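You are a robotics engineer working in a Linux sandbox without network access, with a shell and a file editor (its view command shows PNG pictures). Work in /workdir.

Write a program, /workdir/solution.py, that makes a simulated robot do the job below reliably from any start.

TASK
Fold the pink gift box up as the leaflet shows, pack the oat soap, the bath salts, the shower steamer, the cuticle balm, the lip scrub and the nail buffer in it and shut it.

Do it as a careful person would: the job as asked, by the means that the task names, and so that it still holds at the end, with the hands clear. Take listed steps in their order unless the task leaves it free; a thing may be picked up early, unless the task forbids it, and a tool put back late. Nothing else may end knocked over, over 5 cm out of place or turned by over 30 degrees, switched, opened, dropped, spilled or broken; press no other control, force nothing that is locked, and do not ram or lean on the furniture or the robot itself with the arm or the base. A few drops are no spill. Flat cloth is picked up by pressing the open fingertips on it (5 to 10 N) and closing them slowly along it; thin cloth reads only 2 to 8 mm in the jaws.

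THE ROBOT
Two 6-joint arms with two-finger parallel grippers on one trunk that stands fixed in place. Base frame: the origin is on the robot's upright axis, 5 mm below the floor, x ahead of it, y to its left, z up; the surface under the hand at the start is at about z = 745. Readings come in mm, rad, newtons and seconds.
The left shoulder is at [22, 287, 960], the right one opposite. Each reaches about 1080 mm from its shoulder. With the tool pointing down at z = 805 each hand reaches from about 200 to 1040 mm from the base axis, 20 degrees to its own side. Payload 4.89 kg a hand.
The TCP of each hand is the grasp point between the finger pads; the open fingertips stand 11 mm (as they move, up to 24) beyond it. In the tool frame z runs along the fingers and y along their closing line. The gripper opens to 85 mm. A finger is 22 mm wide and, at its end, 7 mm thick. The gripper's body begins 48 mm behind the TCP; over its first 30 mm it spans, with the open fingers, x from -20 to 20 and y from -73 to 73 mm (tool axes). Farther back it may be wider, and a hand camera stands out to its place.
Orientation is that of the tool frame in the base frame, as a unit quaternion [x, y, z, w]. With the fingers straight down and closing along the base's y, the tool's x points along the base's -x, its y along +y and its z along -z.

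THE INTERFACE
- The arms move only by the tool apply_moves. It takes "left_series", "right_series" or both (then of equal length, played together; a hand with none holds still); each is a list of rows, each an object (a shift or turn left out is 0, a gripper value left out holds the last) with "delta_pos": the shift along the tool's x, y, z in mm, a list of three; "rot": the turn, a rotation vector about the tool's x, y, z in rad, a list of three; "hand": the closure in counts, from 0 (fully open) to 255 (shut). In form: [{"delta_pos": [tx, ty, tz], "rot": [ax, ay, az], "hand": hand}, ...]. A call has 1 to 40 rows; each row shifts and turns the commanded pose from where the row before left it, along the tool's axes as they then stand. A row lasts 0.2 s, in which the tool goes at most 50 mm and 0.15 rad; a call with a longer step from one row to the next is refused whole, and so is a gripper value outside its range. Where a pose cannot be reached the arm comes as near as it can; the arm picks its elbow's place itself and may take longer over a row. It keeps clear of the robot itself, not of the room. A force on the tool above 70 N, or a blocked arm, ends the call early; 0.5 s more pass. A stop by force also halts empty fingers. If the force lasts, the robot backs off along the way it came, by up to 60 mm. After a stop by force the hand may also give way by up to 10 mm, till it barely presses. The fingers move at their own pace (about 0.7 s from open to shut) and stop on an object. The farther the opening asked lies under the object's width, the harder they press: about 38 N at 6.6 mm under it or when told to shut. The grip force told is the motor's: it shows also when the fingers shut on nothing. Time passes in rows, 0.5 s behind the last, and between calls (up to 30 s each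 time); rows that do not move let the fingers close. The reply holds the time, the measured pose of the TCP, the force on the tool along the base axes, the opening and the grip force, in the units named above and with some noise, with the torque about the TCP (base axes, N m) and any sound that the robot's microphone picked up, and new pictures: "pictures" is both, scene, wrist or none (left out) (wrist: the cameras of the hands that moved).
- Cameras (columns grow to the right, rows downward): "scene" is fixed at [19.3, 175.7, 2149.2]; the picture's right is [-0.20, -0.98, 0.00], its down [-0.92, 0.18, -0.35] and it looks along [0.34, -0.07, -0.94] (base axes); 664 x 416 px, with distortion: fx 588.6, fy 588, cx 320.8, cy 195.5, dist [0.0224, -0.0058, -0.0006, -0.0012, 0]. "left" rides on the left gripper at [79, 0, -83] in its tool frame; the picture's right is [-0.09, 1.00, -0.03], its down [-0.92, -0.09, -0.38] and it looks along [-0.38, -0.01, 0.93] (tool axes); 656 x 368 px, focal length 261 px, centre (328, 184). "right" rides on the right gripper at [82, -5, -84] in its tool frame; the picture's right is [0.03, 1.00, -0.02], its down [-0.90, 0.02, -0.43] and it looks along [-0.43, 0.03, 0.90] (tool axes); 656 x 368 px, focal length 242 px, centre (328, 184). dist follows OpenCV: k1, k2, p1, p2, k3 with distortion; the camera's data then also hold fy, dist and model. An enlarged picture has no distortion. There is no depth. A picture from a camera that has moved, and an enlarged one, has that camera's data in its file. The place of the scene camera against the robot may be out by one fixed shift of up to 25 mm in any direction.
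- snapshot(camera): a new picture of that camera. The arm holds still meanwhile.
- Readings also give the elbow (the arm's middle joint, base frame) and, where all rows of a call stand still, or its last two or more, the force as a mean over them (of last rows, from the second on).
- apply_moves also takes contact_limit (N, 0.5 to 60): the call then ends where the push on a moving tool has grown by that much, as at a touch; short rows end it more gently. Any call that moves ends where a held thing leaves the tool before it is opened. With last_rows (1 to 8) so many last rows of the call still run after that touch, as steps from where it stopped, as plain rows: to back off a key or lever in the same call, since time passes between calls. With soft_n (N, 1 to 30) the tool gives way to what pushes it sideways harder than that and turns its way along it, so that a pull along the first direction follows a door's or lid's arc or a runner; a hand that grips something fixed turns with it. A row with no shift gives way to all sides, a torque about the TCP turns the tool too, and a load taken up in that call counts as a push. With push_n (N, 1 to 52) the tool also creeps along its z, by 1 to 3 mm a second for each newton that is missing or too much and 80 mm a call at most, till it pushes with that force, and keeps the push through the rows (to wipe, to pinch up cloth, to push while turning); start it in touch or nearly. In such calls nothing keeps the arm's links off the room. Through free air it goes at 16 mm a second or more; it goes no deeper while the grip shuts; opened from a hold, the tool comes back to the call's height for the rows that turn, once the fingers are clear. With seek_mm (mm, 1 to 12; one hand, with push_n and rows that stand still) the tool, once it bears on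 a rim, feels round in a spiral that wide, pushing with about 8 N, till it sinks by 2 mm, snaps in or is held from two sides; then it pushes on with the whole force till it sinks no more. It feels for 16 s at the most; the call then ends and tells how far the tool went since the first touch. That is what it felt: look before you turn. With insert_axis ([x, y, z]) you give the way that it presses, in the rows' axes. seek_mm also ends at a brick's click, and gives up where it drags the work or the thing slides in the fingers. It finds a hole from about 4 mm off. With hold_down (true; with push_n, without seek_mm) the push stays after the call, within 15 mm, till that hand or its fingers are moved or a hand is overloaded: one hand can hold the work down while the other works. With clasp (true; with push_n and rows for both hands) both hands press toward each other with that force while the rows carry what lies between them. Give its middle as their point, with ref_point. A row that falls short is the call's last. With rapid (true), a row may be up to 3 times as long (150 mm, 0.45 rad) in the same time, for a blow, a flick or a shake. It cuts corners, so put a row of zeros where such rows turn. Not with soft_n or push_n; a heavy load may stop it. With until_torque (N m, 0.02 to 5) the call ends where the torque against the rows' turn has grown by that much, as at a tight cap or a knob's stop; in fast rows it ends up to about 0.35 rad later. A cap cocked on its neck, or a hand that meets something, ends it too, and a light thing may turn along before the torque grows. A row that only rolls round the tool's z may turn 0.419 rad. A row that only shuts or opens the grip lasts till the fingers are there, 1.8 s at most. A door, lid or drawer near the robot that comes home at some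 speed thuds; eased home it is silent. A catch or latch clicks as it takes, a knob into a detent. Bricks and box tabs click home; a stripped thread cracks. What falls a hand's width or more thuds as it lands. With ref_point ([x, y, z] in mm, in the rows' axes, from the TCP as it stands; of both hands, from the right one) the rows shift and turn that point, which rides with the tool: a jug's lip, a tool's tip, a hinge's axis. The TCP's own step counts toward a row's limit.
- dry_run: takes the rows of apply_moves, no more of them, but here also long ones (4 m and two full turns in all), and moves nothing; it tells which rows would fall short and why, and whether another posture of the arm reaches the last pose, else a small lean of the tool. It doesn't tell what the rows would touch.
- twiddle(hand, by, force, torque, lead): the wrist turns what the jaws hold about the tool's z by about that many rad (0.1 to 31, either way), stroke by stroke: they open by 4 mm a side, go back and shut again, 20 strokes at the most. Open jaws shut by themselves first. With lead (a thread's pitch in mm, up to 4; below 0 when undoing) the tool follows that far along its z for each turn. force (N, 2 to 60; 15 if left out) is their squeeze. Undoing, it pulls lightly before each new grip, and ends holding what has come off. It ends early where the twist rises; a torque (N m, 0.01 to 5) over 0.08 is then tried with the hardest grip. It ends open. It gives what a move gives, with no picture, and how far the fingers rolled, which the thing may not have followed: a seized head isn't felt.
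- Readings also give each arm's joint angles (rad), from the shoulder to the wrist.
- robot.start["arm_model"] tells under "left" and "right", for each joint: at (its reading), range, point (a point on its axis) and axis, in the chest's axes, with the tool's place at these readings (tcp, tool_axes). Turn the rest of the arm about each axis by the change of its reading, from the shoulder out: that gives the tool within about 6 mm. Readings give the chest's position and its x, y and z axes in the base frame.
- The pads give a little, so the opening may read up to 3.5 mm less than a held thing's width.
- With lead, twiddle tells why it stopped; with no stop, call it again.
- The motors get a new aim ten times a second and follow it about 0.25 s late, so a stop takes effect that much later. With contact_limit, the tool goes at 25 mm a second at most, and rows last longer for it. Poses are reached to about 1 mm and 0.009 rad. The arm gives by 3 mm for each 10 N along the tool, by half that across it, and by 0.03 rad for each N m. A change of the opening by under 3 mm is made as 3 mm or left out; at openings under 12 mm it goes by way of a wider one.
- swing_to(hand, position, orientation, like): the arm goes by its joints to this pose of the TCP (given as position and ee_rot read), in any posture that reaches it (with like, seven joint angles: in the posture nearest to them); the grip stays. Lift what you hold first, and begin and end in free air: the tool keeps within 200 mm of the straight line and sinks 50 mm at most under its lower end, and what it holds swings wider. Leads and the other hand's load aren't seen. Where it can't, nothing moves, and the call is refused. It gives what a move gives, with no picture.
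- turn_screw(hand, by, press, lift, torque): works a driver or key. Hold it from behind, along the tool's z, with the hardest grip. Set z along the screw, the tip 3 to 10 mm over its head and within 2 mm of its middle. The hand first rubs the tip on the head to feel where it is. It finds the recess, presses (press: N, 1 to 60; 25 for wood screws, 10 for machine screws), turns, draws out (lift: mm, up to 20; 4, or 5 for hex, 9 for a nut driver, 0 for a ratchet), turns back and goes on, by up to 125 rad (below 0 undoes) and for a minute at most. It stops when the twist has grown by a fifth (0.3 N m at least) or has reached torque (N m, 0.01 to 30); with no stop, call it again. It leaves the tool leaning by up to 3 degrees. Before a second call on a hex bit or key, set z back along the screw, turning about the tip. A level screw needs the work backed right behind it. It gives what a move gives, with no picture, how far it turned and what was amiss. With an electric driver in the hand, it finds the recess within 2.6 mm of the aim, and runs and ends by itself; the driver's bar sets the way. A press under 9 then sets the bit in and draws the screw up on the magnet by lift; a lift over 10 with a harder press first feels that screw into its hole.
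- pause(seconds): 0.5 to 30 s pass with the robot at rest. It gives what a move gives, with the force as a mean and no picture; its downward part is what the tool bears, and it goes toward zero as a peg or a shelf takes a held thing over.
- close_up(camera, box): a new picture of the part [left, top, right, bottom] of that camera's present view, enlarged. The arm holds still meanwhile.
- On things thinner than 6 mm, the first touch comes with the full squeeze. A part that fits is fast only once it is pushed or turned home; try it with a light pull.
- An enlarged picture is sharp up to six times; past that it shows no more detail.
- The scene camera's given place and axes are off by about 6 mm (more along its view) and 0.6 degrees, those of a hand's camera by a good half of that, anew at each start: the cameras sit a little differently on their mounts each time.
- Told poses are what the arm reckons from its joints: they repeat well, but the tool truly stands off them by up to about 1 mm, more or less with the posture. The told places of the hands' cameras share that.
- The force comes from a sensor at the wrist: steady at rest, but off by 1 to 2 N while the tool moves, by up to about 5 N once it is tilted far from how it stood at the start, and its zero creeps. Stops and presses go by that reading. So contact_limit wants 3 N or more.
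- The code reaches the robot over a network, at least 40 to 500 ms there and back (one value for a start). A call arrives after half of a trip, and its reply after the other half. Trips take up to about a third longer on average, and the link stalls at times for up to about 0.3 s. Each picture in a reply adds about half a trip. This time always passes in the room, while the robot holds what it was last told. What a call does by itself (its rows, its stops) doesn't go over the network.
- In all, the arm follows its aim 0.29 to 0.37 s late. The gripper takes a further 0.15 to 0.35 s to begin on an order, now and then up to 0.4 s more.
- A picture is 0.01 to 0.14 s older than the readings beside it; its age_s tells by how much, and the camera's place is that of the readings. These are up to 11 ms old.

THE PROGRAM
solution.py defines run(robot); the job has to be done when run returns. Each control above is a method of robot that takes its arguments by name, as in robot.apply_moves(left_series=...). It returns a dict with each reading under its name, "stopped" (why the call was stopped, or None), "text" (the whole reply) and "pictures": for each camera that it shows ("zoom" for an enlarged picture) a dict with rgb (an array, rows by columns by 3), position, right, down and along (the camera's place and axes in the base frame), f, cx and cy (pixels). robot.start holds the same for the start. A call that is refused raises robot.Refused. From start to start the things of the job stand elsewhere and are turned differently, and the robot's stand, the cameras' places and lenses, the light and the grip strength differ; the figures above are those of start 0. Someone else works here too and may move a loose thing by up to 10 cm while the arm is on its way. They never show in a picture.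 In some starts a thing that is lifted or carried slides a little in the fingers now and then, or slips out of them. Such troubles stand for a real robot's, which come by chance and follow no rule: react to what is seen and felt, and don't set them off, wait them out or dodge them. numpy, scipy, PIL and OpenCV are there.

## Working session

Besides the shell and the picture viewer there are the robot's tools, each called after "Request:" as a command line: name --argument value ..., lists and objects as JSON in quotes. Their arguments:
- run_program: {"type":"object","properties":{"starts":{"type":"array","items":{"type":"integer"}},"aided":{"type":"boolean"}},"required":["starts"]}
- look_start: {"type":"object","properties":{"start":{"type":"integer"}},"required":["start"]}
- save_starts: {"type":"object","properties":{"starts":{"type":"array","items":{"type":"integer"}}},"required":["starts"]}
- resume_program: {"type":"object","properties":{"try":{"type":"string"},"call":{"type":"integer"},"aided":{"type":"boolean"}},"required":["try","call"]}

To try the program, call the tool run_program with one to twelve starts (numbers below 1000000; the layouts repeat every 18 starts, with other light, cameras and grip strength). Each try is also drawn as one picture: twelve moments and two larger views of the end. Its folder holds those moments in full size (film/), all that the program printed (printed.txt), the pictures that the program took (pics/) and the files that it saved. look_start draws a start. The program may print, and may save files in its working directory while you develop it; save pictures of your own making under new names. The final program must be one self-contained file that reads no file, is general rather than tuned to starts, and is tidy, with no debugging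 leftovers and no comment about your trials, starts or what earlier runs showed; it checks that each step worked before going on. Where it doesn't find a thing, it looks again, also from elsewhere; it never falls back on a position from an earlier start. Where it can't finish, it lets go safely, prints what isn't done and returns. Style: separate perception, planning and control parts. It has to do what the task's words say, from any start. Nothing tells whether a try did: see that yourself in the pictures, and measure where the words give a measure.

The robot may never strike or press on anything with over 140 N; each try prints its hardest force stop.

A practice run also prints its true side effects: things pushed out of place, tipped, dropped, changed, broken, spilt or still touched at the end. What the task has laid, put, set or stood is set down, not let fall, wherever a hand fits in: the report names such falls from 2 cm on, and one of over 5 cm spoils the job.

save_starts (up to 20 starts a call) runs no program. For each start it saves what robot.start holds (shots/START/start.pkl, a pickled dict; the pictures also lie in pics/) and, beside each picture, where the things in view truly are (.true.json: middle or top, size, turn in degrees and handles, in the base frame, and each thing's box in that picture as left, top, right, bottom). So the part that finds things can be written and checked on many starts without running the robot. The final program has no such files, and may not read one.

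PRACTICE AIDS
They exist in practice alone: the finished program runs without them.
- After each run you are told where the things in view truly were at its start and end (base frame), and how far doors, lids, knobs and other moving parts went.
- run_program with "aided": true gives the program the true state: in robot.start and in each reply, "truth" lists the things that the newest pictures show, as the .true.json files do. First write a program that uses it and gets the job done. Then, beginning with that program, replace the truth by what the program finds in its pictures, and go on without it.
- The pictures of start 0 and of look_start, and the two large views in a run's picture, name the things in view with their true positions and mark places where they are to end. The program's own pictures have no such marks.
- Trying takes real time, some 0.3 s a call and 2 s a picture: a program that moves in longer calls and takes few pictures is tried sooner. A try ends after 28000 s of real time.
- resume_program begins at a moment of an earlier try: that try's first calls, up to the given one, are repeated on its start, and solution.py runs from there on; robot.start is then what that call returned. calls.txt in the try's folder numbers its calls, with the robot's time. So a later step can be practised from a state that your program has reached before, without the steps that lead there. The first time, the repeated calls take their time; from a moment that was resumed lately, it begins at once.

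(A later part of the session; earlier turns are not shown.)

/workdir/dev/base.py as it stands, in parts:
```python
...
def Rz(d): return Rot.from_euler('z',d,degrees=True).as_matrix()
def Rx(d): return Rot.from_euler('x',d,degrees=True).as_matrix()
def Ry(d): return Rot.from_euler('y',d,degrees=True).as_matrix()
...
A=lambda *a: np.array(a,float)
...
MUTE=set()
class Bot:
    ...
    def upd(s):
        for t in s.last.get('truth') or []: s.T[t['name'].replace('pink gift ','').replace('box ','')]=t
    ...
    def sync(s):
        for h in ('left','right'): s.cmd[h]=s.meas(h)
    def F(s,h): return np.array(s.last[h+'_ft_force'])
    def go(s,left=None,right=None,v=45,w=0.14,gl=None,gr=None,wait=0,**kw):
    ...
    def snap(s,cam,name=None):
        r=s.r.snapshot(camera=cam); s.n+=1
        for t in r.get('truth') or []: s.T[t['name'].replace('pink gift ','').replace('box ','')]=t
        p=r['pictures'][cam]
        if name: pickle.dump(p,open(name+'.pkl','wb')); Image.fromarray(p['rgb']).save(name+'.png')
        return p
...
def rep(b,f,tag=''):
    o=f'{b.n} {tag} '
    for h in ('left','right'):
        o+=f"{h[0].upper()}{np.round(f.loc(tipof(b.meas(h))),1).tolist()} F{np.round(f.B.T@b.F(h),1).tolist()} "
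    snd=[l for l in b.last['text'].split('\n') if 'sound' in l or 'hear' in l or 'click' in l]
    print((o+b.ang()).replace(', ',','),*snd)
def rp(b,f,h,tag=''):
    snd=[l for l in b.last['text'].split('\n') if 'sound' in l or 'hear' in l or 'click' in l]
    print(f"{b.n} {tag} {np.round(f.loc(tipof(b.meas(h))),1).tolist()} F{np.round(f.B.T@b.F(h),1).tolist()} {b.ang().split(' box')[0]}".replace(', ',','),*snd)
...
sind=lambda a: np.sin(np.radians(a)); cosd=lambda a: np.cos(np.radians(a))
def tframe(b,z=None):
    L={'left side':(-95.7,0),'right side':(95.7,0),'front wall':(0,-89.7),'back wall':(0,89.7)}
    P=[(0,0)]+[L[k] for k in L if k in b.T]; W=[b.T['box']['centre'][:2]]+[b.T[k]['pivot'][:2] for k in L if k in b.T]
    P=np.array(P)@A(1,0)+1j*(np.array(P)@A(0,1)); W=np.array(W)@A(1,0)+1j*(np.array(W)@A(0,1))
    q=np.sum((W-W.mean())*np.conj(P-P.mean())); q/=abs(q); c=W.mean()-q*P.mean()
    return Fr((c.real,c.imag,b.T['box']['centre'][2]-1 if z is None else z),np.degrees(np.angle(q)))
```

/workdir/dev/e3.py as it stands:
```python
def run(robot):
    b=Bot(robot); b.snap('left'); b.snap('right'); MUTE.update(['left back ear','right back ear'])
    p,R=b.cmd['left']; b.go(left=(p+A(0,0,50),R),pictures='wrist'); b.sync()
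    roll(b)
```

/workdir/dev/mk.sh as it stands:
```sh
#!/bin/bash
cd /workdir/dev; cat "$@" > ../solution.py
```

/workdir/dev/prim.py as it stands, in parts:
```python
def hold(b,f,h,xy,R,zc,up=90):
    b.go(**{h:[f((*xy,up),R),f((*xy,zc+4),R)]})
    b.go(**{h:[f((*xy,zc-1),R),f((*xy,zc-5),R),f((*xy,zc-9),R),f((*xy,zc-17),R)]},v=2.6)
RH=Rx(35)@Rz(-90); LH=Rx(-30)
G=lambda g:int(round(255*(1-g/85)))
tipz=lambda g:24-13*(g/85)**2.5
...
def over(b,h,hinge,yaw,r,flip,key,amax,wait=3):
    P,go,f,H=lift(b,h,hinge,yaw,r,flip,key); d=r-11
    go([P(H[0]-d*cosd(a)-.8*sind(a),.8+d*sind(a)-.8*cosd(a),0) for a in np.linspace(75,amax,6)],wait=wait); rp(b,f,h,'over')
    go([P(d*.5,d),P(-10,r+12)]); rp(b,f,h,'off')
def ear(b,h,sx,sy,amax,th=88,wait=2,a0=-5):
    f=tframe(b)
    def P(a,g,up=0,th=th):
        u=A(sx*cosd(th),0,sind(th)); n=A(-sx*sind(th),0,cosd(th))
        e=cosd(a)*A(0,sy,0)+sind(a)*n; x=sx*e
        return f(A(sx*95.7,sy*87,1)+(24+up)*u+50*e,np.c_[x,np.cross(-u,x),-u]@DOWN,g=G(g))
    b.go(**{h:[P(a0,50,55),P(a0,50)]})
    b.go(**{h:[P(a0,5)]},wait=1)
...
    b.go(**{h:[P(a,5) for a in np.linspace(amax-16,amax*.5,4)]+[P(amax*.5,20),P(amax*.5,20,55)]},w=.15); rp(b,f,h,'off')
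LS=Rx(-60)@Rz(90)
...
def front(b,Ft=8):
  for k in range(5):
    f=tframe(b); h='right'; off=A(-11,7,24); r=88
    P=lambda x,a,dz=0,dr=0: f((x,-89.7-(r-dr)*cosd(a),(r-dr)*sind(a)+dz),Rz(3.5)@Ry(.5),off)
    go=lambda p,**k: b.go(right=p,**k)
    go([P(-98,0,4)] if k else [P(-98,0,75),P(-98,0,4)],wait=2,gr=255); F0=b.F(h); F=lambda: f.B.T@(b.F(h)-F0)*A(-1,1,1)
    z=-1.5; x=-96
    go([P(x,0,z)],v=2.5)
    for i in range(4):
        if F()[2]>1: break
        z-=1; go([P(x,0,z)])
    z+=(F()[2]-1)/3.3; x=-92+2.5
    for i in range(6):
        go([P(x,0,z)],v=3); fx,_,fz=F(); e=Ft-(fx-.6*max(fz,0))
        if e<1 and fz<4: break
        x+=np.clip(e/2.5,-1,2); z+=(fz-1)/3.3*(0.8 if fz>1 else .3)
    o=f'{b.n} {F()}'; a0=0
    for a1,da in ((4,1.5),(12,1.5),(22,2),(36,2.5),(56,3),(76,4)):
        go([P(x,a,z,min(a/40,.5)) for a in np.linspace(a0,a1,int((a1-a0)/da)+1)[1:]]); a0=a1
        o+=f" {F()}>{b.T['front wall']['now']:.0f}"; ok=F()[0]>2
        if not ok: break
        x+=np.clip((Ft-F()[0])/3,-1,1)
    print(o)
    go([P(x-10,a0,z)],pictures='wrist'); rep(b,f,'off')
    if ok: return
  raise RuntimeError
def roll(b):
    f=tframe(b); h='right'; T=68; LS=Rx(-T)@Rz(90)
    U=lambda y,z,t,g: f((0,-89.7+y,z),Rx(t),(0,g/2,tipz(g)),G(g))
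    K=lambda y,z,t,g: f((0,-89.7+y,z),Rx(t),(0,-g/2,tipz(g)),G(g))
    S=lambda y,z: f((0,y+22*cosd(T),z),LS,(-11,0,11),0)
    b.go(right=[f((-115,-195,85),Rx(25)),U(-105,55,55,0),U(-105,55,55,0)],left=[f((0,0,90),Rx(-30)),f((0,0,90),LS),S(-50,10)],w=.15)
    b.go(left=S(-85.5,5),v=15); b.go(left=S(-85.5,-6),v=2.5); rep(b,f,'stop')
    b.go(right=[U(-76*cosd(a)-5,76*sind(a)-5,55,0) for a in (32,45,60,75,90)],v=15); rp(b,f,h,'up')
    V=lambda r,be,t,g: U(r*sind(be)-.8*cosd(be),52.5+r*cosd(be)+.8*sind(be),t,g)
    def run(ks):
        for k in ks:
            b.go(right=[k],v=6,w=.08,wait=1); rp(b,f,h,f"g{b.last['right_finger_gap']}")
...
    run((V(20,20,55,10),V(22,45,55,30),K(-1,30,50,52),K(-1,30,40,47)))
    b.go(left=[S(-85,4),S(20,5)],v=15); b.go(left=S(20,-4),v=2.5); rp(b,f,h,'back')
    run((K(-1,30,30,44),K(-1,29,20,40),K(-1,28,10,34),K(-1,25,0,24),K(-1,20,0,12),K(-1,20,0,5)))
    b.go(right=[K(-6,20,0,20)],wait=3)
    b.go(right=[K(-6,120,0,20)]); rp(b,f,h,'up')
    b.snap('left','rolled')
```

```bash
cd /workdir
python3 - <<'E'
s=open('dev/prim.py').read()
s=s.replace("np.linspace(amax-16,amax*.5,4)]+[P(amax*.5,20),P(amax*.5,20,55)]","np.linspace(amax,90,5)]+[P(90,20),P(90,20,55)]")
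j=s.index('def roll(b)')
s=s[:j]+'''def square(b,h,sx,y):
    f=tframe(b); P=lambda x,z: f((sx*x,y,z),Rz(0),(sx*11,0,24))
    b.go(**{h:[P(108,75),P(108,38)]},gr=255); b.go(**{h:P(93.5,38)},v=4); rp(b,f,h,'sq')
    b.go(**{h:[P(106,38),P(106,75)]})
def roll(b):
    f=tframe(b); h='right'
    U=lambda y,z,t,g: f((0,-89.7+y,z),Rx(t),(0,g/2,tipz(g)),G(g))
    K=lambda y,z,t,g: f((0,-89.7+y,z),Rx(t),(0,-g/2,tipz(g)),G(g))
    b.go(right=[f((-115,-195,85),Rx(25)),U(-110,52,55,0)],left=[f((0,-50,30),LH),f((0,50,30),LH)],w=.15)
    hold(b,f,'left',(0,50),LH,6,30); f=tframe(b)
    b.go(right=[U(-76*cosd(a)-5,76*sind(a)-5,55,0) for a in (28,45,60,75,90)],v=15); rp(b,f,h,'up')
    V=lambda r,be,t,g: U(r*sind(be)-.8*cosd(be),52.5+r*cosd(be)+.8*sind(be),t,g)
    def run(ks):
        for k in ks:
            b.go(right=[k],v=6,w=.08,wait=1); rp(b,f,h,f"g{b.last['right_finger_gap']}")
            if np.linalg.norm(b.F(h))>25: raise RuntimeError
    run((V(22,20,55,10),V(24,45,55,30),K(-1,30,50,52),K(-1,30,40,47),K(-1,30,30,44),K(-1,29,20,40),K(-1,28,10,34),K(-1,25,0,24),K(-1,20,0,12),K(-1,20,0,5)))
    b.go(right=[K(-6,20,0,20)],wait=3)
    b.go(right=[K(-6,120,0,20)]); rep(b,f,'up')
'''
s=s.replace("U(-110,52,55,0)]","U(-112,40,55,0)]")
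open('dev/prim.py','w').write(s)
open('dev/e3.py','w').write('''def run(robot):
    b=Bot(robot); b.snap('left'); b.snap('right'); MUTE.update(['left back ear','right back ear'])
    p,R=b.cmd['left']; b.go(left=(p+A(0,0,40),R),pictures='wrist'); b.sync(); f=tframe(b)
    hold(b,f,'left',(0,60),LH,6,30)
    ear(b,'right',-1,-1,110,90,0,82); square(b,'right',-1,-60); ear(b,'right',1,-1,110,90,0,82); square(b,'right',1,-60)
    b.go(right=f((-110,-185,90),Rz(0)),left=f((0,60,30),LH),pictures='wrist')
    hold(b,f,'left',(0,-50),LH,6,30)
    front(b)
    roll(b)
''')
E
dev/mk.sh base.py prim.py e3.py
```

```text
(no output)
```

Request:
resume_program --try "036_start9" --call 55 --aided true

```text
start 9: the program ran to its end; ended at 272 s after 55 calls; force stops 0; side effects: gift box is still touched; picture: runs/037_start9/film.png
truly, at the start (base frame, mm): pink gift box middle [640.0, 192.0, 736.0], turned 6.0 degrees; oat soap middle [556.0, -88.0, 752.0], turned 32.0 degrees; pink gift box inside top [639.0, 193.0, 737.0], turned 6.0 degrees; bath salts middle [559.0, -170.0, 754.0], turned 64.0 degrees; shower steamer middle [621.0, -116.0, 753.0], turned -39.0 degrees; cuticle balm middle [635.0, -201.0, 751.0], turned 93.0 degrees; lip scrub middle [730.0, -97.0, 753.0], turned -72.0 degrees; nail buffer middle [740.0, -189.0, 752.0], turned 29.0 degrees; gift board middle [639.0, -139.0, 738.0], turned -98.0 degrees; pink gift box left side middle [518.0, 179.0, 736.0], turned to 0.0 degrees (shut 90.0, open 0.0); pink gift box left back ear middle [507.0, 294.0, 736.0], turned to 0.0 degrees (shut 90.0, open 0.0); pink gift box back wall middle [628.0, 307.0, 736.0], turned to -0.0 degrees (shut 90.0, open 0.0); pink gift box left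 front ear middle [530.0, 64.0, 736.0], turned to -0.0 degrees (shut 90.0, open 0.0); pink gift box front wall middle [651.0, 77.0, 736.0], turned to -0.0 degrees (shut 90.0, open 0.0); pink gift box left lid wing middle [503.0, 411.0, 736.0], turned to 0.0 degrees (shut 90.0, open 0.0); pink gift box wall top middle [654.0, 48.0, 736.0], turned to -0.0 degrees (shut 90.0, open 0.0)
truly, at the end (base frame, mm): pink gift box middle [649.0, 193.0, 736.0], turned 4.0 degrees; oat soap middle [556.0, -88.0, 752.0], turned 32.0 degrees; pink gift box inside top [648.0, 194.0, 737.0], turned 4.0 degrees; bath salts middle [559.0, -170.0, 754.0], turned 64.0 degrees; shower steamer middle [621.0, -116.0, 753.0], turned -39.0 degrees; cuticle balm middle [635.0, -201.0, 751.0], turned 93.0 degrees; lip scrub middle [730.0, -97.0, 753.0], turned -72.0 degrees; nail buffer middle [740.0, -189.0, 752.0], turned 29.0 degrees; pink gift box back wall middle [640.0, 308.0, 736.0], turned to 0.0 degrees (shut 90.0, open 0.0); pink gift box inner wall middle [656.0, 91.0, 797.0], turned to 66.0 degrees (shut 90.0, open 0.0); pink gift box wall top middle [657.0, 71.0, 780.0], turned to 27.6 degrees (shut 90.0, open 0.0); pink gift box right side middle [744.0, 200.0, 762.0], turned to 91.6 degrees (shut 90.0, open 0.0); pink gift box left side middle [554.0, 186.0, 762.0], turned to 91.6 degrees (shut 90.0, open 0.0); pink gift box right back ear middle [747.0, 313.0, 762.0], turned to -25.1 degrees (shut 90.0, open 0.0); pink gift box left back ear middle [533.0, 297.0, 762.0], turned to -26.8 degrees (shut 90.0, open 0.0); pink gift box front wall middle [656.0, 87.0, 757.0], turned to 51.8 degrees (shut 90.0, open 0.0)
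truly, parts that move: pink gift box left side turns from 90 (shut) to 0 (open) degrees: 0 at the start, 0 to 155 on the way, 91.6 at the end; pink gift box left back ear turns from 90 (shut) to 0 (open) degrees: 0 at the start, -50.5 to 0 on the way, -26.8 at the end; pink gift box back wall turns from 90 (shut) to 0 (open) degrees: -0 at the start, -0 to -0 on the way, 0 at the end; pink gift box left front ear turns from 90 (shut) to 0 (open) degrees: -0 at the start, -50.6 to 154.4 on the way, 91.1 at the end; pink gift box front wall turns from 90 (shut) to 0 (open) degrees: -0 at the start, -0 to 90.7 on the way, 51.8 at the end; pink gift box left lid wing turns from 90 (shut) to 0 (open) degrees: 0 at the start, 0 to 0 on the way, 0 at the end; pink gift box wall top turns from 90 (shut) to 0 (open) degrees: -0 at the start, -0.3 to 53.3 on the way, 27.6 at the end; pink gift box inner wall turns from 90 (shut) to 0 (open) degrees: -0 at the start, -0.8 to 122 on the way, 66 at the end
8 ear [-49.0,-70.1,26.3] F[0.9,0.1,1.2] lfe=108 ls=86 rs=84
9 off [-45.5,-87.7,81.2] F[0.6,0.5,0.8] lfe=92 ls=86 rs=84
11 sq [-105.6,-60.0,39.1] F[-2.3,-0.5,1.0] lfe=92 ls=93 rs=84
15 ear [48.2,-70.0,25.8] F[-0.0,-0.1,0.5] lfe=92 ls=93 rs=84 rfe=107
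16 off [45.2,-88.1,80.7] F[-0.1,-0.2,0.4] lfe=92 ls=93 rs=84 rfe=91
18 sq [105.9,-60.6,39.4] F[3.4,0.6,1.1] lfe=92 ls=93 rs=93 rfe=92
32 [8.  0.  1.9] [ 7.7 -0.3 -0.9]>4 [ 7.8 -1.2 -0.3]>9 [ 7.8 -2.4 -0.2]>15 [ 7.2 -2.5  0.4]>28 [ 8.  -3.8  3.2]>46 [10.7 -1.8  5.2]>64
39 off L[1.0,-50.1,2.5] F[-1.5,3.1,27.2] R[-106.1,-118.3,86.6] F[0.7,-0.2,1.0] lfe=92 fw=27 ls=93 rs=93 rfe=92 box=[647.0,192.0,736.0],4.0,0
43 up [-0.5,-94.9,72.9] F[-0.1,-0.2,1.8] lfe=92 fw=73 ls=93 wt=17 rs=93 iw=32 rfe=92
44 g9.7 [0.5,-85.6,71.5] F[1.0,-0.7,3.9] lfe=92 fw=83 ls=93 wt=16 rs=93 iw=29 rfe=92
45 g29.9 [-0.1,-81.1,59.7] F[0.6,0.4,4.6] lfe=92 fw=88 ls=93 wt=18 rs=93 iw=34 rfe=92
46 g51.9 [-0.0,-72.1,48.8] F[0.7,-1.5,1.8] lfe=92 fw=90 ls=93 wt=24 rs=93 iw=41 rfe=92
47 g47.3 [-0.4,-71.3,44.7] F[0.9,-0.9,2.8] lfe=92 fw=90 ls=93 wt=30 rs=93 iw=52 rfe=92
48 g44.4 [-0.4,-70.6,40.5] F[1.1,-1.6,3.3] lfe=92 fw=90 ls=93 wt=40 rs=93 iw=56 rfe=92
49 g40.5 [0.1,-71.9,35.8] F[0.0,-0.9,3.3] lfe=92 fw=90 ls=92 wt=46 rs=92 iw=64 rfe=92
50 g32.8 [-0.2,-73.8,31.2] F[0.9,0.9,4.3] lfe=92 fw=90 ls=92 wt=51 rs=92 iw=78 rfe=91
51 g24.0 [0.1,-78.3,27.0] F[0.6,1.0,3.1] lfe=92 fw=89 ls=92 wt=52 rs=92 iw=96 rfe=91
52 g12.3 [-0.2,-83.7,22.0] F[-0.2,2.5,2.8] lfe=91 fw=91 ls=92 wt=48 rs=92 iw=121 rfe=91
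53 g8.8 [-0.3,-85.1,20.8] F[0.3,10.0,1.6] lfe=91 fw=91 ls=92 wt=53 rs=92 iw=122 rfe=91
55 up L[1.6,50.4,2.6] F[-3.5,2.6,30.2] R[-0.9,-85.8,120.3] F[0.6,0.4,0.6] lfe=91 fw=52 ls=92 wt=28 rs=92 iw=66 rfe=91 box=[649.0,193.0,736.0],4.0,0
```

```bash
cd /workdir
python3 - <<'E'
s=open('dev/prim.py').read()
s=s.replace("(56,3),(76,4))","(56,3),(76,4),(96,4))")
j=s.index('def roll(b)')
s=s[:j]+'''def roll(b):
    f=tframe(b); h='right'
    U=lambda y,z,t,g,x=0: f((x,-89.7+y,z),Rx(t),(0,g/2,tipz(g)),G(g))
    K=lambda y,z,t,g: f((0,-89.7+y,z),Rx(t),(0,-g/2,tipz(g)),G(g))
    def W(be,d,r=15):
        n=.8-d+7*sind(max(0,35-be)); return U(r*sind(be)-n*cosd(be),52.5+r*cosd(be)+n*sind(be),min(55,90-be),0)
    b.go(right=[U(-71,60,35,0,-122),U(-71,27,55,0,-122)],left=[f((0,-50,30),LH),f((0,50,30),LH)],w=.15)
    hold(b,f,'left',(0,50),LH,6,30); f=tframe(b)
    b.go(right=[U(-71,27,55,0)]+[U(-72*cosd(a)-4,72*sind(a)-4,55,0) for a in (35,45,60,75)]+[W(0,0)],v=15); rp(b,f,h,'up')
    def run(ks):
        for k in ks:
            b.go(right=[k],v=6,w=.08,wait=1); rp(b,f,h,f"g{b.last['right_finger_gap']}")
            if np.linalg.norm(b.F(h))>25: raise RuntimeError
    MUTE.update(['left side','right side','left front ear','right front ear'])
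    run((W(20,1),W(35,2),W(55,3),W(72,4),W(90,4),U(32,52.5,-3,36),K(-2,38,15,34),K(-1,30,5,30),K(-1,25,0,22),K(-1,20,0,12),K(-1,20,0,5)))
    b.go(right=[K(-6,20,0,20)],wait=3); MUTE.clear()
    b.go(right=[K(-6,120,0,20)]); rep(b,f,'up')
'''
open('dev/prim.py','w').write(s)
open('dev/e3.py','w').write('''def run(robot):
    b=Bot(robot); b.snap('left'); b.snap('right'); MUTE.update(['left back ear','right back ear'])
    f=tframe(b); hold(b,f,'left',(0,-50),LH,6,30)
    front(b)
    roll(b)
''')
E
dev/mk.sh base.py prim.py e3.py; sed -n 72,80p runs/037_start9/calls.txt
```

```text
72 209.5 s apply_moves
73 211.1 s apply_moves
74 212.4 s apply_moves
75 215.3 s apply_moves
76 217.1 s apply_moves
77 219.9 s apply_moves
78 221.7 s apply_moves
79 223.2 s apply_moves
80 224.2 s apply_moves
```

Request:
resume_program --try "037_start9" --call 75 --aided true

```text
start 9: the program ran to its end; ended at 291 s after 47 calls; force stops 0; side effects: gift box is still touched; picture: runs/038_start9/film.png
truly, at the start (base frame, mm): pink gift box middle [640.0, 192.0, 736.0], turned 6.0 degrees; oat soap middle [556.0, -88.0, 752.0], turned 32.0 degrees; pink gift box inside top [639.0, 193.0, 737.0], turned 6.0 degrees; bath salts middle [559.0, -170.0, 754.0], turned 64.0 degrees; shower steamer middle [621.0, -116.0, 753.0], turned -39.0 degrees; cuticle balm middle [635.0, -201.0, 751.0], turned 93.0 degrees; lip scrub middle [730.0, -97.0, 753.0], turned -72.0 degrees; nail buffer middle [740.0, -189.0, 752.0], turned 29.0 degrees; gift board middle [639.0, -139.0, 738.0], turned -98.0 degrees; pink gift box left side middle [518.0, 179.0, 736.0], turned to 0.0 degrees (shut 90.0, open 0.0); pink gift box left back ear middle [507.0, 294.0, 736.0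], turned to 0.0 degrees (shut 90.0, open 0.0); pink gift box back wall middle [628.0, 307.0, 736.0], turned to -0.0 degrees (shut 90.0, open 0.0); pink gift box left front ear middle [530.0, 64.0, 736.0], turned to -0.0 degrees (shut 90.0, open 0.0); pink gift box front wall middle [651.0, 77.0, 736.0], turned to -0.0 degrees (shut 90.0, open 0.0); pink gift box left lid wing middle [503.0, 411.0, 736.0], turned to 0.0 degrees (shut 90.0, open 0.0); pink gift box wall top middle [654.0, 48.0, 736.0], turned to -0.0 degrees (shut 90.0, open 0.0)
truly, at the end (base frame, mm): pink gift box middle [648.0, 192.0, 736.0], turned 4.0 degrees; oat soap middle [666.0, -78.0, 752.0], turned 31.0 degrees; pink gift box inside top [648.0, 193.0, 737.0], turned 4.0 degrees; bath salts middle [559.0, -170.0, 754.0], turned 64.0 degrees; shower steamer middle [643.0, -135.0, 753.0], turned -70.0 degrees; cuticle balm middle [635.0, -201.0, 751.0], turned 93.0 degrees; lip scrub middle [730.0, -97.0, 753.0], turned -72.0 degrees; nail buffer middle [740.0, -189.0, 752.0], turned 29.0 degrees; pink gift box back wall middle [640.0, 307.0, 736.0], turned to 0.0 degrees (shut 90.0, open 0.0); pink gift box inner wall middle [655.0, 94.0, 796.0], turned to 36.5 degrees (shut 90.0, open 0.0); pink gift box wall top middle [657.0, 72.0, 780.0], turned to 59.1 degrees (shut 90.0, open 0.0); pink gift box right side middle [744.0, 199.0, 762.0], turned to 91.2 degrees (shut 90.0, open 0.0); pink gift box left side middle [553.0, 186.0, 762.0], turned to 91.2 degrees (shut 90.0, open 0.0); pink gift box right back ear middle [748.0, 312.0, 762.0], turned to -25.1 degrees (shut 90.0, open 0.0); pink gift box left back ear middle [533.0, 296.0, 762.0], turned to -26.8 degrees (shut 90.0, open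 0.0); pink gift box front wall middle [656.0, 87.0, 757.0], turned to 51.9 degrees (shut 90.0, open 0.0)
truly, parts that move: pink gift box left side turns from 90 (shut) to 0 (open) degrees: 0 at the start, 0 to 93.4 on the way, 91.2 at the end; pink gift box left back ear turns from 90 (shut) to 0 (open) degrees: 0 at the start, -26.8 to 0 on the way, -26.8 at the end; pink gift box back wall turns from 90 (shut) to 0 (open) degrees: -0 at the start, -0 to -0 on the way, 0 at the end; pink gift box left front ear turns from 90 (shut) to 0 (open) degrees: -0 at the start, -0 to 108 on the way, 89.6 at the end; pink gift box front wall turns from 90 (shut) to 0 (open) degrees: -0 at the start, -0 to 90.6 on the way, 51.9 at the end; pink gift box left lid wing turns from 90 (shut) to 0 (open) degrees: 0 at the start, 0 to 0 on the way, 0 at the end; pink gift box wall top turns from 90 (shut) to 0 (open) degrees: -0 at the start, -0.5 to 103.2 on the way, 59.1 at the end; pink gift box right side turns from 90 (shut) to 0 (open) degrees: 84.5 at the start, 84.5 to 93.4 on the way, 91.2 at the end
11 [10.1 -2.5  2.1] [ 8.6 -2.2 -0.7]>4 [ 6.5 -2.3 -1.4]>10 [ 1.4 -1.  -0.5]>0
15 off L[1.6,-50.2,2.3] F[-4.5,2.5,30.0] R[-107.8,-178.6,34.4] F[0.4,0.2,1.0] ls=93 rs=93 lfe=92 rfe=92 box=[646.0,192.0,736.0],4.0,0
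20 [10.2 -0.4  1.3] [ 8.2 -1.6 -1.6]>4 [ 6.6 -0.4 -2. ]>10 [ 7.1 -1.6 -1.2]>15 [ 8.7 -3.2  0.1]>27 [ 8.3 -3.8  3.2]>43 [ 8.3 -2.9  3.1]>62 [10.1 -1.3  4.8]>82
28 off L[1.1,-50.6,2.5] F[-1.7,2.0,29.6] R[-109.2,-87.8,87.8] F[0.1,-0.4,1.1] ls=93 rs=93 lfe=92 rfe=92 fw=37 box=[647.0,192.0,736.0],4.0,0
32 up [-0.5,-94.5,68.5] F[1.2,-0.8,1.2] ls=93 rs=93 lfe=92 iw=2 wt=2 rfe=92 fw=88
33 g0.0 [-0.2,-87.1,67.8] F[0.4,-2.9,0.6] iw=7 wt=10 fw=91
34 g0.0 [-0.1,-81.9,66.1] F[0.9,-5.5,3.4] iw=11 wt=23 fw=91
35 g0.0 [0.1,-77.7,62.5] F[1.0,-4.3,5.9] iw=10 wt=46 fw=91
36 g0.0 [-0.0,-75.2,58.3] F[0.5,-3.9,7.1] iw=9 wt=67 fw=91
37 g0.0 [0.1,-74.9,55.3] F[-0.5,-4.4,9.9] iw=16 wt=74 fw=90
38 g36.1 [-0.3,-75.2,54.8] F[1.0,-1.2,4.5] iw=16 wt=75 fw=90
39 g34.3 [-0.4,-73.8,48.5] F[-1.4,-1.4,12.8] iw=16 wt=75 fw=90
STOP 40 stopped in row 4 (right hand): the held thing left the tool; the commanded pose is now the
42 g29.9 [-0.7,-75.8,31.2] F[-1.8,0.9,4.4] iw=27 wt=103 fw=90
43 g22.4 [0.2,-79.4,26.4] F[1.0,1.1,4.8] iw=45 wt=103 fw=90
44 g15.6 [0.1,-82.7,23.9] F[-2.6,5.2,10.0] iw=61 wt=101 fw=90
45 g14.3 [0.1,-83.6,24.0] F[-2.0,11.6,6.6] iw=68 wt=96 fw=89
47 up L[2.0,50.2,2.5] F[-4.7,-0.7,37.4] R[0.8,-86.9,119.4] F[0.1,1.2,1.1] lbe=-27 rbe=-25 ls=91 rs=91 lfe=90 iw=36 wt=59 rfe=90 fw=52 box=[648.0,192.0,736.0],4.0,0
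```

```bash
cd /workdir
python3 - <<'E'
s=open('dev/prim.py').read()
j=s.index('def roll(b)')
s=s[:j]+'''def roll(b):
    f=tframe(b); h='right'
    U=lambda y,z,t,g,x=0: f((x,-89.7+y,z),Rx(t),(0,g/2,tipz(g)),G(g))
    K=lambda y,z,t,g: f((0,-89.7+y,z),Rx(t),(0,-g/2,tipz(g)),G(g))
    def W(be,d,r=15):
        n=.8-d+7*sind(max(0,35-be)); return U(r*sind(be)-n*cosd(be),52.5+r*cosd(be)+n*sind(be),min(55,90-be),0)
    b.go(right=[U(-110,85,30,0,-115),U(-115,60,45,0)],left=[f((0,-50,30),LH),f((0,40,30),LH)],w=.15)
    hold(b,f,'left',(0,40),LH,6,30); f=tframe(b)
    b.go(right=[U(-108,28,45,0),U(-85,26,45,0)]+[U(-r*cosd(a),r*sind(a),t,0) for a,r,t in ((30,87,45),(45,85,55),(60,78,55),(75,72,55))]+[W(0,0)],v=15); rp(b,f,h,'up')
    def run(ks):
        for k in ks:
            b.go(right=k,v=6,w=.08,wait=1); rp(b,f,h,f"g{b.last['right_finger_gap']}")
            if np.linalg.norm(b.F(h))>25: raise RuntimeError
    MUTE.update(['left side','right side','left front ear','right front ear'])
    run(([W(20,1),W(35,2),W(55,3),W(72,4),W(90,4)],U(32,52.5,-3,42),K(-5,40,10,36),K(-1.5,30,5,32),K(-1.5,18,0,28),K(-1.5,9,0,26),K(-1.5,11,0,21),K(-1.5,13,0,16),K(-1.5,15,0,12),K(-1.5,16,0,5),K(-1.5,13,0,5)))
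    b.go(right=[K(-8,15,0,20)],wait=3); MUTE.clear()
    b.go(right=[K(-8,120,0,20)]); rep(b,f,'up')
'''
open('dev/prim.py','w').write(s)
open('dev/e3.py','w').write('''def run(robot):
    b=Bot(robot); b.snap('left'); b.snap('right'); MUTE.update(['left back ear','right back ear'])
    p,R=b.cmd['left']; b.go(left=(p+A(0,0,35),R),pictures='wrist'); b.sync(); f=tframe(b)
    roll(b)
''')
E
dev/mk.sh base.py prim.py e3.py
```

```text
(no output)
```

Request:
resume_program --try "038_start9" --call 103 --aided true

```text
start 9: the program crashed; ended at 277 s after 11 calls; force stops 0; side effects: gift box is still touched; gift box front is still touched; gift box inner is still touched; picture: runs/039_start9/film.png
truly, at the start (base frame, mm): pink gift box middle [640.0, 192.0, 736.0], turned 6.0 degrees; oat soap middle [556.0, -88.0, 752.0], turned 32.0 degrees; pink gift box inside top [639.0, 193.0, 737.0], turned 6.0 degrees; bath salts middle [559.0, -170.0, 754.0], turned 64.0 degrees; shower steamer middle [621.0, -116.0, 753.0], turned -39.0 degrees; cuticle balm middle [635.0, -201.0, 751.0], turned 93.0 degrees; lip scrub middle [730.0, -97.0, 753.0], turned -72.0 degrees; nail buffer middle [740.0, -189.0, 752.0], turned 29.0 degrees; gift board middle [639.0, -139.0, 738.0], turned -98.0 degrees; pink gift box left side middle [518.0, 179.0, 736.0], turned to 0.0 degrees (shut 90.0, open 0.0); pink gift box left back ear middle [507.0, 294.0, 736.0], turned to 0.0 degrees (shut 90.0, open 0.0); pink gift box back wall middle [628.0, 307.0, 736.0], turned to -0.0 degrees (shut 90.0, open 0.0); pink gift box left front ear middle [530.0, 64.0, 736.0], turned to -0.0 degrees (shut 90.0, open 0.0); pink gift box front wall middle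 [651.0, 77.0, 736.0], turned to -0.0 degrees (shut 90.0, open 0.0); pink gift box left lid wing middle [503.0, 411.0, 736.0], turned to 0.0 degrees (shut 90.0, open 0.0); pink gift box wall top middle [654.0, 48.0, 736.0], turned to -0.0 degrees (shut 90.0, open 0.0)
truly, at the end (base frame, mm): pink gift box middle [648.0, 192.0, 736.0], turned 4.0 degrees; oat soap middle [556.0, -88.0, 752.0], turned 32.0 degrees; pink gift box inside top [648.0, 193.0, 737.0], turned 4.0 degrees; bath salts middle [559.0, -170.0, 754.0], turned 64.0 degrees; shower steamer middle [621.0, -116.0, 753.0], turned -39.0 degrees; cuticle balm middle [635.0, -201.0, 751.0], turned 93.0 degrees; lip scrub middle [730.0, -97.0, 753.0], turned -72.0 degrees; nail buffer middle [740.0, -189.0, 752.0], turned 29.0 degrees; pink gift box wall top middle [654.0, 104.0, 789.0], turned to 71.2 degrees (shut 90.0, open 0.0); pink gift box inner wall middle [652.0, 132.0, 789.0], turned to 21.7 degrees (shut 90.0, open 0.0); pink gift box front wall middle [654.0, 102.0, 763.0], turned to 89.6 degrees (shut 90.0, open 0.0); pink gift box back wall middle [639.0, 307.0, 736.0], turned to 0.0 degrees (shut 90.0, open 0.0); pink gift box left front ear middle [588.0, 101.0, 761.0], turned to 92.5 degrees (shut 90.0, open 0.0); pink gift box right front ear middle [719.0, 110.0, 761.0], turned to 91.9 degrees (shut 90.0, open 0.0); pink gift box right side middle [742.0, 199.0, 762.0], turned to 92.7 degrees (shut 90.0, open 0.0); pink gift box left side middle [553.0, 185.0, 762.0], turned to 93.0 degrees (shut 90.0, open 0.0)
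truly, parts that move: pink gift box left side turns from 90 (shut) to 0 (open) degrees: 0 at the start, 0 to 93.1 on the way, 93 at the end; pink gift box left back ear turns from 90 (shut) to 0 (open) degrees: 0 at the start, -26.8 to 0 on the way, -26.8 at the end; pink gift box back wall turns from 90 (shut) to 0 (open) degrees: -0 at the start, -0 to -0 on the way, 0 at the end; pink gift box left front ear turns from 90 (shut) to 0 (open) degrees: -0 at the start, -0 to 92.5 on the way, 92.5 at the end; pink gift box front wall turns from 90 (shut) to 0 (open) degrees: -0 at the start, -0 to 90.2 on the way, 89.6 at the end; pink gift box left lid wing turns from 90 (shut) to 0 (open) degrees: 0 at the start, 0 to 0 on the way, 0 at the end; pink gift box wall top turns from 90 (shut) to 0 (open) degrees: -0 at the start, -0.5 to 76.2 on the way, 71.2 at the end; pink gift box right back ear turns from 90 (shut) to 0 (open) degrees: -25.1 at the start, -25.1 to -25.1 on the way, -25.1 at the end
7 up [-1.0,-94.3,69.0] F[1.9,-0.5,0.9] fw=88 rfe=92 lfe=92 wt=3 rs=93 ls=93 iw=2
8 g0.0 [-0.4,-74.6,55.1] F[-1.0,-2.5,10.9] fw=90 wt=75 iw=16
9 g42.5 [-0.3,-78.2,54.0] F[1.6,-0.6,3.0] fw=90 wt=75 iw=15
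10 g38.1 [-0.6,-75.2,49.3] F[0.5,0.2,13.5] fw=90 wt=76 iw=16
11 g39.6 [-0.6,-71.9,48.3] F[-5.0,-1.1,32.3] fw=90 wt=71 iw=22
Traceback (most recent call last):
  File "solution.py", line 246, in run
    roll(b)
    ~~~~^^^
  File "solution.py", line 240, in roll
    run(([W(20,1),W(35,2),W(55,3),W(72,4),W(90,4)],U(32,52.5,-3,42),K(-5,40,10,36),K(-1.5,30,5,32),K(-1.5,18,0,28),K(-1.5,9,0,26),K(-1.5,11,0,21),K(-1.5,13,0,16),K(-1.5,15,0,12),K(-1.5,16,0,5),K(-1.5,13,0,5)))
    ~~~^^^^^^^^^^^^^^^^^^^^^^^^^^^^^^^^^^^^^^^^^^^^^^^^^^^^^^^^^^^^^^^^^^^^^^^^^^^^^^^^^^^^^^^^^^^^^^^^^^^^^^^^^^^^^^^^^^^^^^^^^^^^^^^^^^^^^^^^^^^^^^^^^^^^^^^^^^^^^^^^^^^^^^^^^^^^^^^^^^^^^^^^^^^^^^^^^^^^^^^^^^
  File "solution.py", line 238, in run
    if np.linalg.norm(b.F(h))>25: raise RuntimeError
                                  ^^^^^^^^^^^^^^^^^^
RuntimeError
```

```bash
cd /workdir
python3 - <<'E'
s=open('dev/prim.py').read()
i=s.index('def square('); j=s.index('def roll(b)')
s=s[:i]+'''def square(b,h,sx,y):
    f=tframe(b); P=lambda z,g: f((sx*95.9,y,z),Rz(90)@Ry(sx*.5),g=G(g))
    b.go(**{h:[P(75,30),P(18,30)]}); b.go(**{h:P(18,0)},wait=3); rp(b,f,h,'sq')
    b.go(**{h:P(18,30)},wait=2); b.go(**{h:P(75,30)})
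'''+s[j:]
open('dev/prim.py','w').write(s)
open('dev/e3.py','w').write('''def run(robot):
    b=Bot(robot); b.snap('left'); b.snap('right'); MUTE.update(['left back ear','right back ear'])
    p,R=b.cmd['left']; b.go(left=(p+A(0,0,35),R),pictures='wrist'); b.sync(); f=tframe(b)
    hold(b,f,'left',(0,70),LH,6,30)
    square(b,'right',-1,-50); square(b,'right',1,-50); b.go(right=f((-60,-100,90),Rz(0)),left=f((0,70,30),LH))
    roll(b)
''')
E
dev/mk.sh base.py prim.py e3.py
```

```text
(no output)
```

Request:
resume_program --try "038_start9" --call 103 --aided true

```text
start 9: the program ran to its end; ended at 318 s after 31 calls; force stops 0; side effects: gift box is still touched; picture: runs/040_start9/film.png
truly, at the start (base frame, mm): pink gift box middle [640.0, 192.0, 736.0], turned 6.0 degrees; oat soap middle [556.0, -88.0, 752.0], turned 32.0 degrees; pink gift box inside top [639.0, 193.0, 737.0], turned 6.0 degrees; bath salts middle [559.0, -170.0, 754.0], turned 64.0 degrees; shower steamer middle [621.0, -116.0, 753.0], turned -39.0 degrees; cuticle balm middle [635.0, -201.0, 751.0], turned 93.0 degrees; lip scrub middle [730.0, -97.0, 753.0], turned -72.0 degrees; nail buffer middle [740.0, -189.0, 752.0], turned 29.0 degrees; gift board middle [639.0, -139.0, 738.0], turned -98.0 degrees; pink gift box left side middle [518.0, 179.0, 736.0], turned to 0.0 degrees (shut 90.0, open 0.0); pink gift box left back ear middle [507.0, 294.0, 736.0], turned to 0.0 degrees (shut 90.0, open 0.0); pink gift box back wall middle [628.0, 307.0, 736.0], turned to -0.0 degrees (shut 90.0, open 0.0); pink gift box left front ear middle [530.0, 64.0, 736.0], turned to -0.0 degrees (shut 90.0, open 0.0); pink gift box front wall middle [651.0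, 77.0, 736.0], turned to -0.0 degrees (shut 90.0, open 0.0); pink gift box left lid wing middle [503.0, 411.0, 736.0], turned to 0.0 degrees (shut 90.0, open 0.0); pink gift box wall top middle [654.0, 48.0, 736.0], turned to -0.0 degrees (shut 90.0, open 0.0)
truly, at the end (base frame, mm): pink gift box middle [649.0, 191.0, 736.0], turned 4.0 degrees; oat soap middle [556.0, -88.0, 752.0], turned 32.0 degrees; pink gift box inside top [649.0, 192.0, 737.0], turned 4.0 degrees; bath salts middle [559.0, -170.0, 754.0], turned 64.0 degrees; shower steamer middle [621.0, -116.0, 753.0], turned -39.0 degrees; cuticle balm middle [635.0, -201.0, 751.0], turned 93.0 degrees; lip scrub middle [730.0, -97.0, 753.0], turned -72.0 degrees; nail buffer middle [740.0, -189.0, 752.0], turned 29.0 degrees; pink gift box back wall middle [642.0, 306.0, 736.0], turned to 0.0 degrees (shut 90.0, open 0.0); pink gift box wall top middle [655.0, 104.0, 789.0], turned to 81.9 degrees (shut 90.0, open 0.0); pink gift box right side middle [745.0, 197.0, 762.0], turned to 90.3 degrees (shut 90.0, open 0.0); pink gift box left side middle [553.0, 185.0, 762.0], turned to 90.5 degrees (shut 90.0, open 0.0); pink gift box inner wall middle [654.0, 106.0, 763.0], turned to 97.3 degrees (shut 90.0, open 0.0); pink gift box front wall middle [655.0, 101.0, 763.0], turned to 89.5 degrees (shut 90.0, open 0.0); pink gift box right back ear middle [749.0, 310.0, 762.0], turned to -25.1 degrees (shut 90.0, open 0.0); pink gift box left back ear middle [534.0, 296.0, 762.0], turned to -26.8 degrees (shut 90.0, open 0.0)
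truly, parts that move: pink gift box left side turns from 90 (shut) to 0 (open) degrees: 0 at the start, 0 to 93.1 on the way, 90.5 at the end; pink gift box left back ear turns from 90 (shut) to 0 (open) degrees: 0 at the start, -26.8 to 0 on the way, -26.8 at the end; pink gift box back wall turns from 90 (shut) to 0 (open) degrees: -0 at the start, -0 to -0 on the way, 0 at the end; pink gift box left front ear turns from 90 (shut) to 0 (open) degrees: -0 at the start, -0 to 100.6 on the way, 89.6 at the end; pink gift box front wall turns from 90 (shut) to 0 (open) degrees: -0 at the start, -0 to 90.7 on the way, 89.5 at the end; pink gift box left lid wing turns from 90 (shut) to 0 (open) degrees: 0 at the start, 0 to 0 on the way, 0 at the end; pink gift box wall top turns from 90 (shut) to 0 (open) degrees: -0 at the start, -0 to 102.8 on the way, 81.9 at the end; pink gift box right front ear turns from 90 (shut) to 0 (open) degrees: 92 at the start, 89.6 to 97.6 on the way, 89.6 at the end
7 sq [-95.8,-49.9,18.5] F[2.3,-0.1,0.8] fw=37 rfe=92 lfe=92 rs=93 ls=90
11 sq [95.8,-50.1,18.7] F[2.4,-0.8,1.5] fw=37 rfe=91 lfe=92 rs=90 ls=89
18 up [-1.4,-95.1,67.7] F[0.2,0.2,2.4] fw=87 rfe=91 lfe=92 wt=3 rs=90 ls=89 iw=2
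19 g0.0 [-0.2,-74.7,53.2] F[1.0,-1.4,7.7] fw=91 wt=89 iw=8
20 g42.0 [-0.3,-79.4,51.7] F[1.7,-0.9,2.9] fw=90 wt=86 iw=8
21 g36.3 [-0.7,-76.6,42.8] F[1.4,0.5,2.3] fw=90 wt=95 iw=9
22 g32.8 [-0.4,-75.3,32.3] F[1.8,-0.8,5.7] fw=90 wt=103 iw=23
23 g27.9 [-0.9,-76.9,18.5] F[0.9,1.5,3.8] fw=90 wt=103 iw=44
24 g25.3 [-0.8,-78.5,9.3] F[1.0,1.3,3.4] fw=90 wt=102 iw=54
25 g21.6 [-0.5,-80.1,10.4] F[-0.9,2.8,-0.1] fw=90 wt=102 iw=59
26 g18.5 [-0.5,-81.5,11.1] F[3.2,7.0,0.3] fw=89 wt=97 iw=67
27 g13.2 [-0.3,-84.4,11.7] F[4.2,5.3,-0.7] fw=89 wt=81 iw=90
28 g6.4 [-0.4,-88.3,12.9] F[1.4,4.9,-1.2] fw=90 wt=74 iw=106
29 g6.4 [-0.3,-88.2,12.9] F[-0.3,4.0,-0.8] fw=90 wt=74 iw=106
31 up L[1.5,39.8,2.3] F[-3.8,0.9,28.9] R[-1.1,-87.1,119.8] F[0.9,0.2,0.8] fw=90 rfe=90 lfe=90 wt=82 rs=90 ls=90 iw=97 lbe=-27 box=[649.0,191.0,736.0],4.0,0
```

```bash
cd /workdir
cp dev/prim.py dev/prim_040.py
python3 - <<'E'
s=open('dev/base.py').read()
s=s.replace("""            s.upd()
            st=""","""            s.upd()
            for l in s.last['text'].split('\\n'):
                if any(w in l for w in ('sound','hear','click','thud','microphone')): print('SND',s.n,l[:120])
            st=""")
s=s.replace(",*snd)",")")
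open('dev/base.py','w').write(s)
s=open('dev/prim.py').read()
s+='''def home(b):
    f=tframe(b); P=lambda z: f((0,-83,z),Rz(0),g=255)
    b.go(right=[P(70),P(56)],wait=3)
    for z in (50,47,44): b.go(right=P(z),v=2); rp(b,f,'right','home')
    b.go(right=P(80)); rp(b,f,'right','off')
GR=Rx(30)@Rz(-90)
def grip(b):
    f=tframe(b); P=lambda u,g: f((-95.9,-35-u*.5,20+u*.866),GR,g=G(g))
    b.go(right=[P(70,30),P(0,30)]); b.go(right=P(0,0),wait=3); return f
def ungrip(b,f):
    P=lambda u,g: f((-95.9,-35-u*.5,20+u*.866),GR,g=G(g))
    b.go(right=P(0,30),wait=3); b.go(right=P(70,30))
'''
open('dev/prim.py','w').write(s)
open('dev/e3.py','w').write('''def run(robot):
    b=Bot(robot); b.snap('left'); b.snap('right')
    p,R=b.cmd['left']; b.go(left=(p+A(0,0,35),R),pictures='wrist'); b.sync(); f=tframe(b)
    b.go(left=f((0,200,230),Rz(0)),pictures='wrist')
    MUTE.update(['left back ear','right back ear','left front ear','right front ear'])
    home(b); MUTE.clear(); MUTE.update(['left front ear','right front ear','front wall','inner wall'])
    g=grip(b)
    ear(b,'left',1,1,157,90,60,-15); b.go(left=f((0,130,85),Rz(0))); ear(b,'left',-1,1,157,90,60,-15)
    ungrip(b,g); f=tframe(b); MUTE.update(['left back ear','right back ear','wall top','left side','right side'])
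    b.go(left=f((0,370,90),Rz(-90)),gl=255,gr=255,pictures='wrist')
    hold(b,f,'right',(0,185),RH,8)
    print([k for k in b.T if 'lid' in k])
    over(b,'left',(0,313.5),-90,44.5,0,[k for k in b.T if 'flap' in k or 'tuck' in k][0],160,wait=60)
''')
E
dev/mk.sh base.py prim.py e3.py
```

```text
(no output)
```

Request:
resume_program --try "040_start9" --call 134 --aided true

```text
start 9: the program crashed; ended at 371 s after 20 calls; force stops 0; side effects: gift box left side is still touched; gift box left back ear is still touched; picture: runs/041_start9/film.png
truly, at the start (base frame, mm): pink gift box middle [640.0, 192.0, 736.0], turned 6.0 degrees; oat soap middle [556.0, -88.0, 752.0], turned 32.0 degrees; pink gift box inside top [639.0, 193.0, 737.0], turned 6.0 degrees; bath salts middle [559.0, -170.0, 754.0], turned 64.0 degrees; shower steamer middle [621.0, -116.0, 753.0], turned -39.0 degrees; cuticle balm middle [635.0, -201.0, 751.0], turned 93.0 degrees; lip scrub middle [730.0, -97.0, 753.0], turned -72.0 degrees; nail buffer middle [740.0, -189.0, 752.0], turned 29.0 degrees; gift board middle [639.0, -139.0, 738.0], turned -98.0 degrees; pink gift box left side middle [518.0, 179.0, 736.0], turned to 0.0 degrees (shut 90.0, open 0.0); pink gift box left back ear middle [507.0, 294.0, 736.0], turned to 0.0 degrees (shut 90.0, open 0.0); pink gift box back wall middle [628.0, 307.0, 736.0], turned to -0.0 degrees (shut 90.0, open 0.0); pink gift box left front ear middle [530.0, 64.0, 736.0], turned to -0.0 degrees (shut 90.0, open 0.0); pink gift box front wall middle [651.0, 77.0, 736.0], turned to -0.0 degrees (shut 90.0, open 0.0); pink gift box left lid wing middle [503.0, 411.0, 736.0], turned to 0.0 degrees (shut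 90.0, open 0.0); pink gift box wall top middle [654.0, 48.0, 736.0], turned to -0.0 degrees (shut 90.0, open 0.0)
truly, at the end (base frame, mm): pink gift box middle [648.0, 191.0, 736.0], turned 4.0 degrees; oat soap middle [556.0, -88.0, 752.0], turned 32.0 degrees; pink gift box inside top [648.0, 192.0, 737.0], turned 4.0 degrees; bath salts middle [559.0, -170.0, 754.0], turned 64.0 degrees; shower steamer middle [621.0, -116.0, 753.0], turned -39.0 degrees; cuticle balm middle [635.0, -201.0, 751.0], turned 93.0 degrees; lip scrub middle [730.0, -97.0, 753.0], turned -72.0 degrees; nail buffer middle [740.0, -189.0, 752.0], turned 29.0 degrees; pink gift box left back ear middle [537.0, 298.0, 762.0], turned to -16.6 degrees (shut 90.0, open 0.0); pink gift box left side middle [552.0, 185.0, 763.0], turned to 90.4 degrees (shut 90.0, open 0.0); pink gift box left front ear middle [587.0, 99.0, 762.0], turned to 89.6 degrees (shut 90.0, open 0.0); pink gift box inner wall middle [653.0, 106.0, 763.0], turned to 90.6 degrees (shut 90.0, open 0.0); pink gift box wall top middle [654.0, 103.0, 788.0], turned to 88.6 degrees (shut 90.0, open 0.0); pink gift box front wall middle [654.0, 101.0, 763.0], turned to 89.5 degrees (shut 90.0, open 0.0); pink gift box left lid wing middle [520.0, 415.0, 736.0], turned to 0.1 degrees (shut 90.0, open 0.0); pink gift box back wall middle [640.0, 306.0, 736.0], turned to -0.0 degrees (shut 90.0, open 0.0)
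truly, parts that move: pink gift box left side turns from 90 (shut) to 0 (open) degrees: 0 at the start, 0 to 93.1 on the way, 90.4 at the end; pink gift box left back ear turns from 90 (shut) to 0 (open) degrees: 0 at the start, -26.8 to 0 on the way, -16.6 at the end; pink gift box back wall turns from 90 (shut) to 0 (open) degrees: -0 at the start, -0.1 to -0 on the way, -0 at the end; pink gift box left front ear turns from 90 (shut) to 0 (open) degrees: -0 at the start, -0 to 100.6 on the way, 89.6 at the end; pink gift box front wall turns from 90 (shut) to 0 (open) degrees: -0 at the start, -0 to 90.7 on the way, 89.5 at the end; pink gift box left lid wing turns from 90 (shut) to 0 (open) degrees: 0 at the start, 0 to 0.1 on the way, 0.1 at the end; pink gift box wall top turns from 90 (shut) to 0 (open) degrees: -0 at the start, -0 to 102.8 on the way, 88.6 at the end; pink gift box right front ear turns from 90 (shut) to 0 (open) degrees: 92 at the start, 89.6 to 97.6 on the way, 89.6 at the end
SND 6 heard: click, click
6 home [-0.7,-83.0,54.0] F[-1.3,-0.0,6.6] wt=89 rs=90 ls=90 iw=91 fw=90
7 home [-0.6,-83.1,53.8] F[-0.6,0.7,10.0] wt=89 rs=90 ls=90 iw=91 fw=90
8 home [-0.6,-82.9,53.5] F[-3.4,0.7,16.2] wt=89 rs=90 ls=90 iw=91 fw=90
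9 off [-0.8,-83.5,80.7] F[0.9,0.2,0.9] wt=89 rs=90 ls=90 iw=91 fw=90
16 ear [75.7,40.3,25.0] F[-0.8,0.0,0.1] wt=89 rs=90 ls=90 lbe=-27 rbe=156
17 off [45.2,86.3,80.4] F[0.3,-0.2,-0.7] wt=89 rs=90 ls=90 lbe=-27 rbe=93
CLEAR 21 0
Traceback (most recent call last):
  File "solution.py", line 264, in run
    ear(b,'left',1,1,157,90,60,-15); b.go(left=f((0,130,85),Rz(0))); ear(b,'left',-1,1,157,90,60,-15)
                                                                     ~~~^^^^^^^^^^^^^^^^^^^^^^^^^^^^^
  File "solution.py", line 192, in ear
    b.go(**{h:[P(a,5) for a in np.linspace(a0+15,amax,9)]},wait=wait,w=.15); rp(b,f,h,'ear')
    ~~~~^^^^^^^^^^^^^^^^^^^^^^^^^^^^^^^^^^^^^^^^^^^^^^^^^^^^^^^^^^^^^^^^^^^
  File "solution.py", line 46, in go
    if cl<.5: raise RuntimeError('hands meet')
              ^^^^^^^^^^^^^^^^^^^^^^^^^^^^^^^^
RuntimeError: hands meet
```

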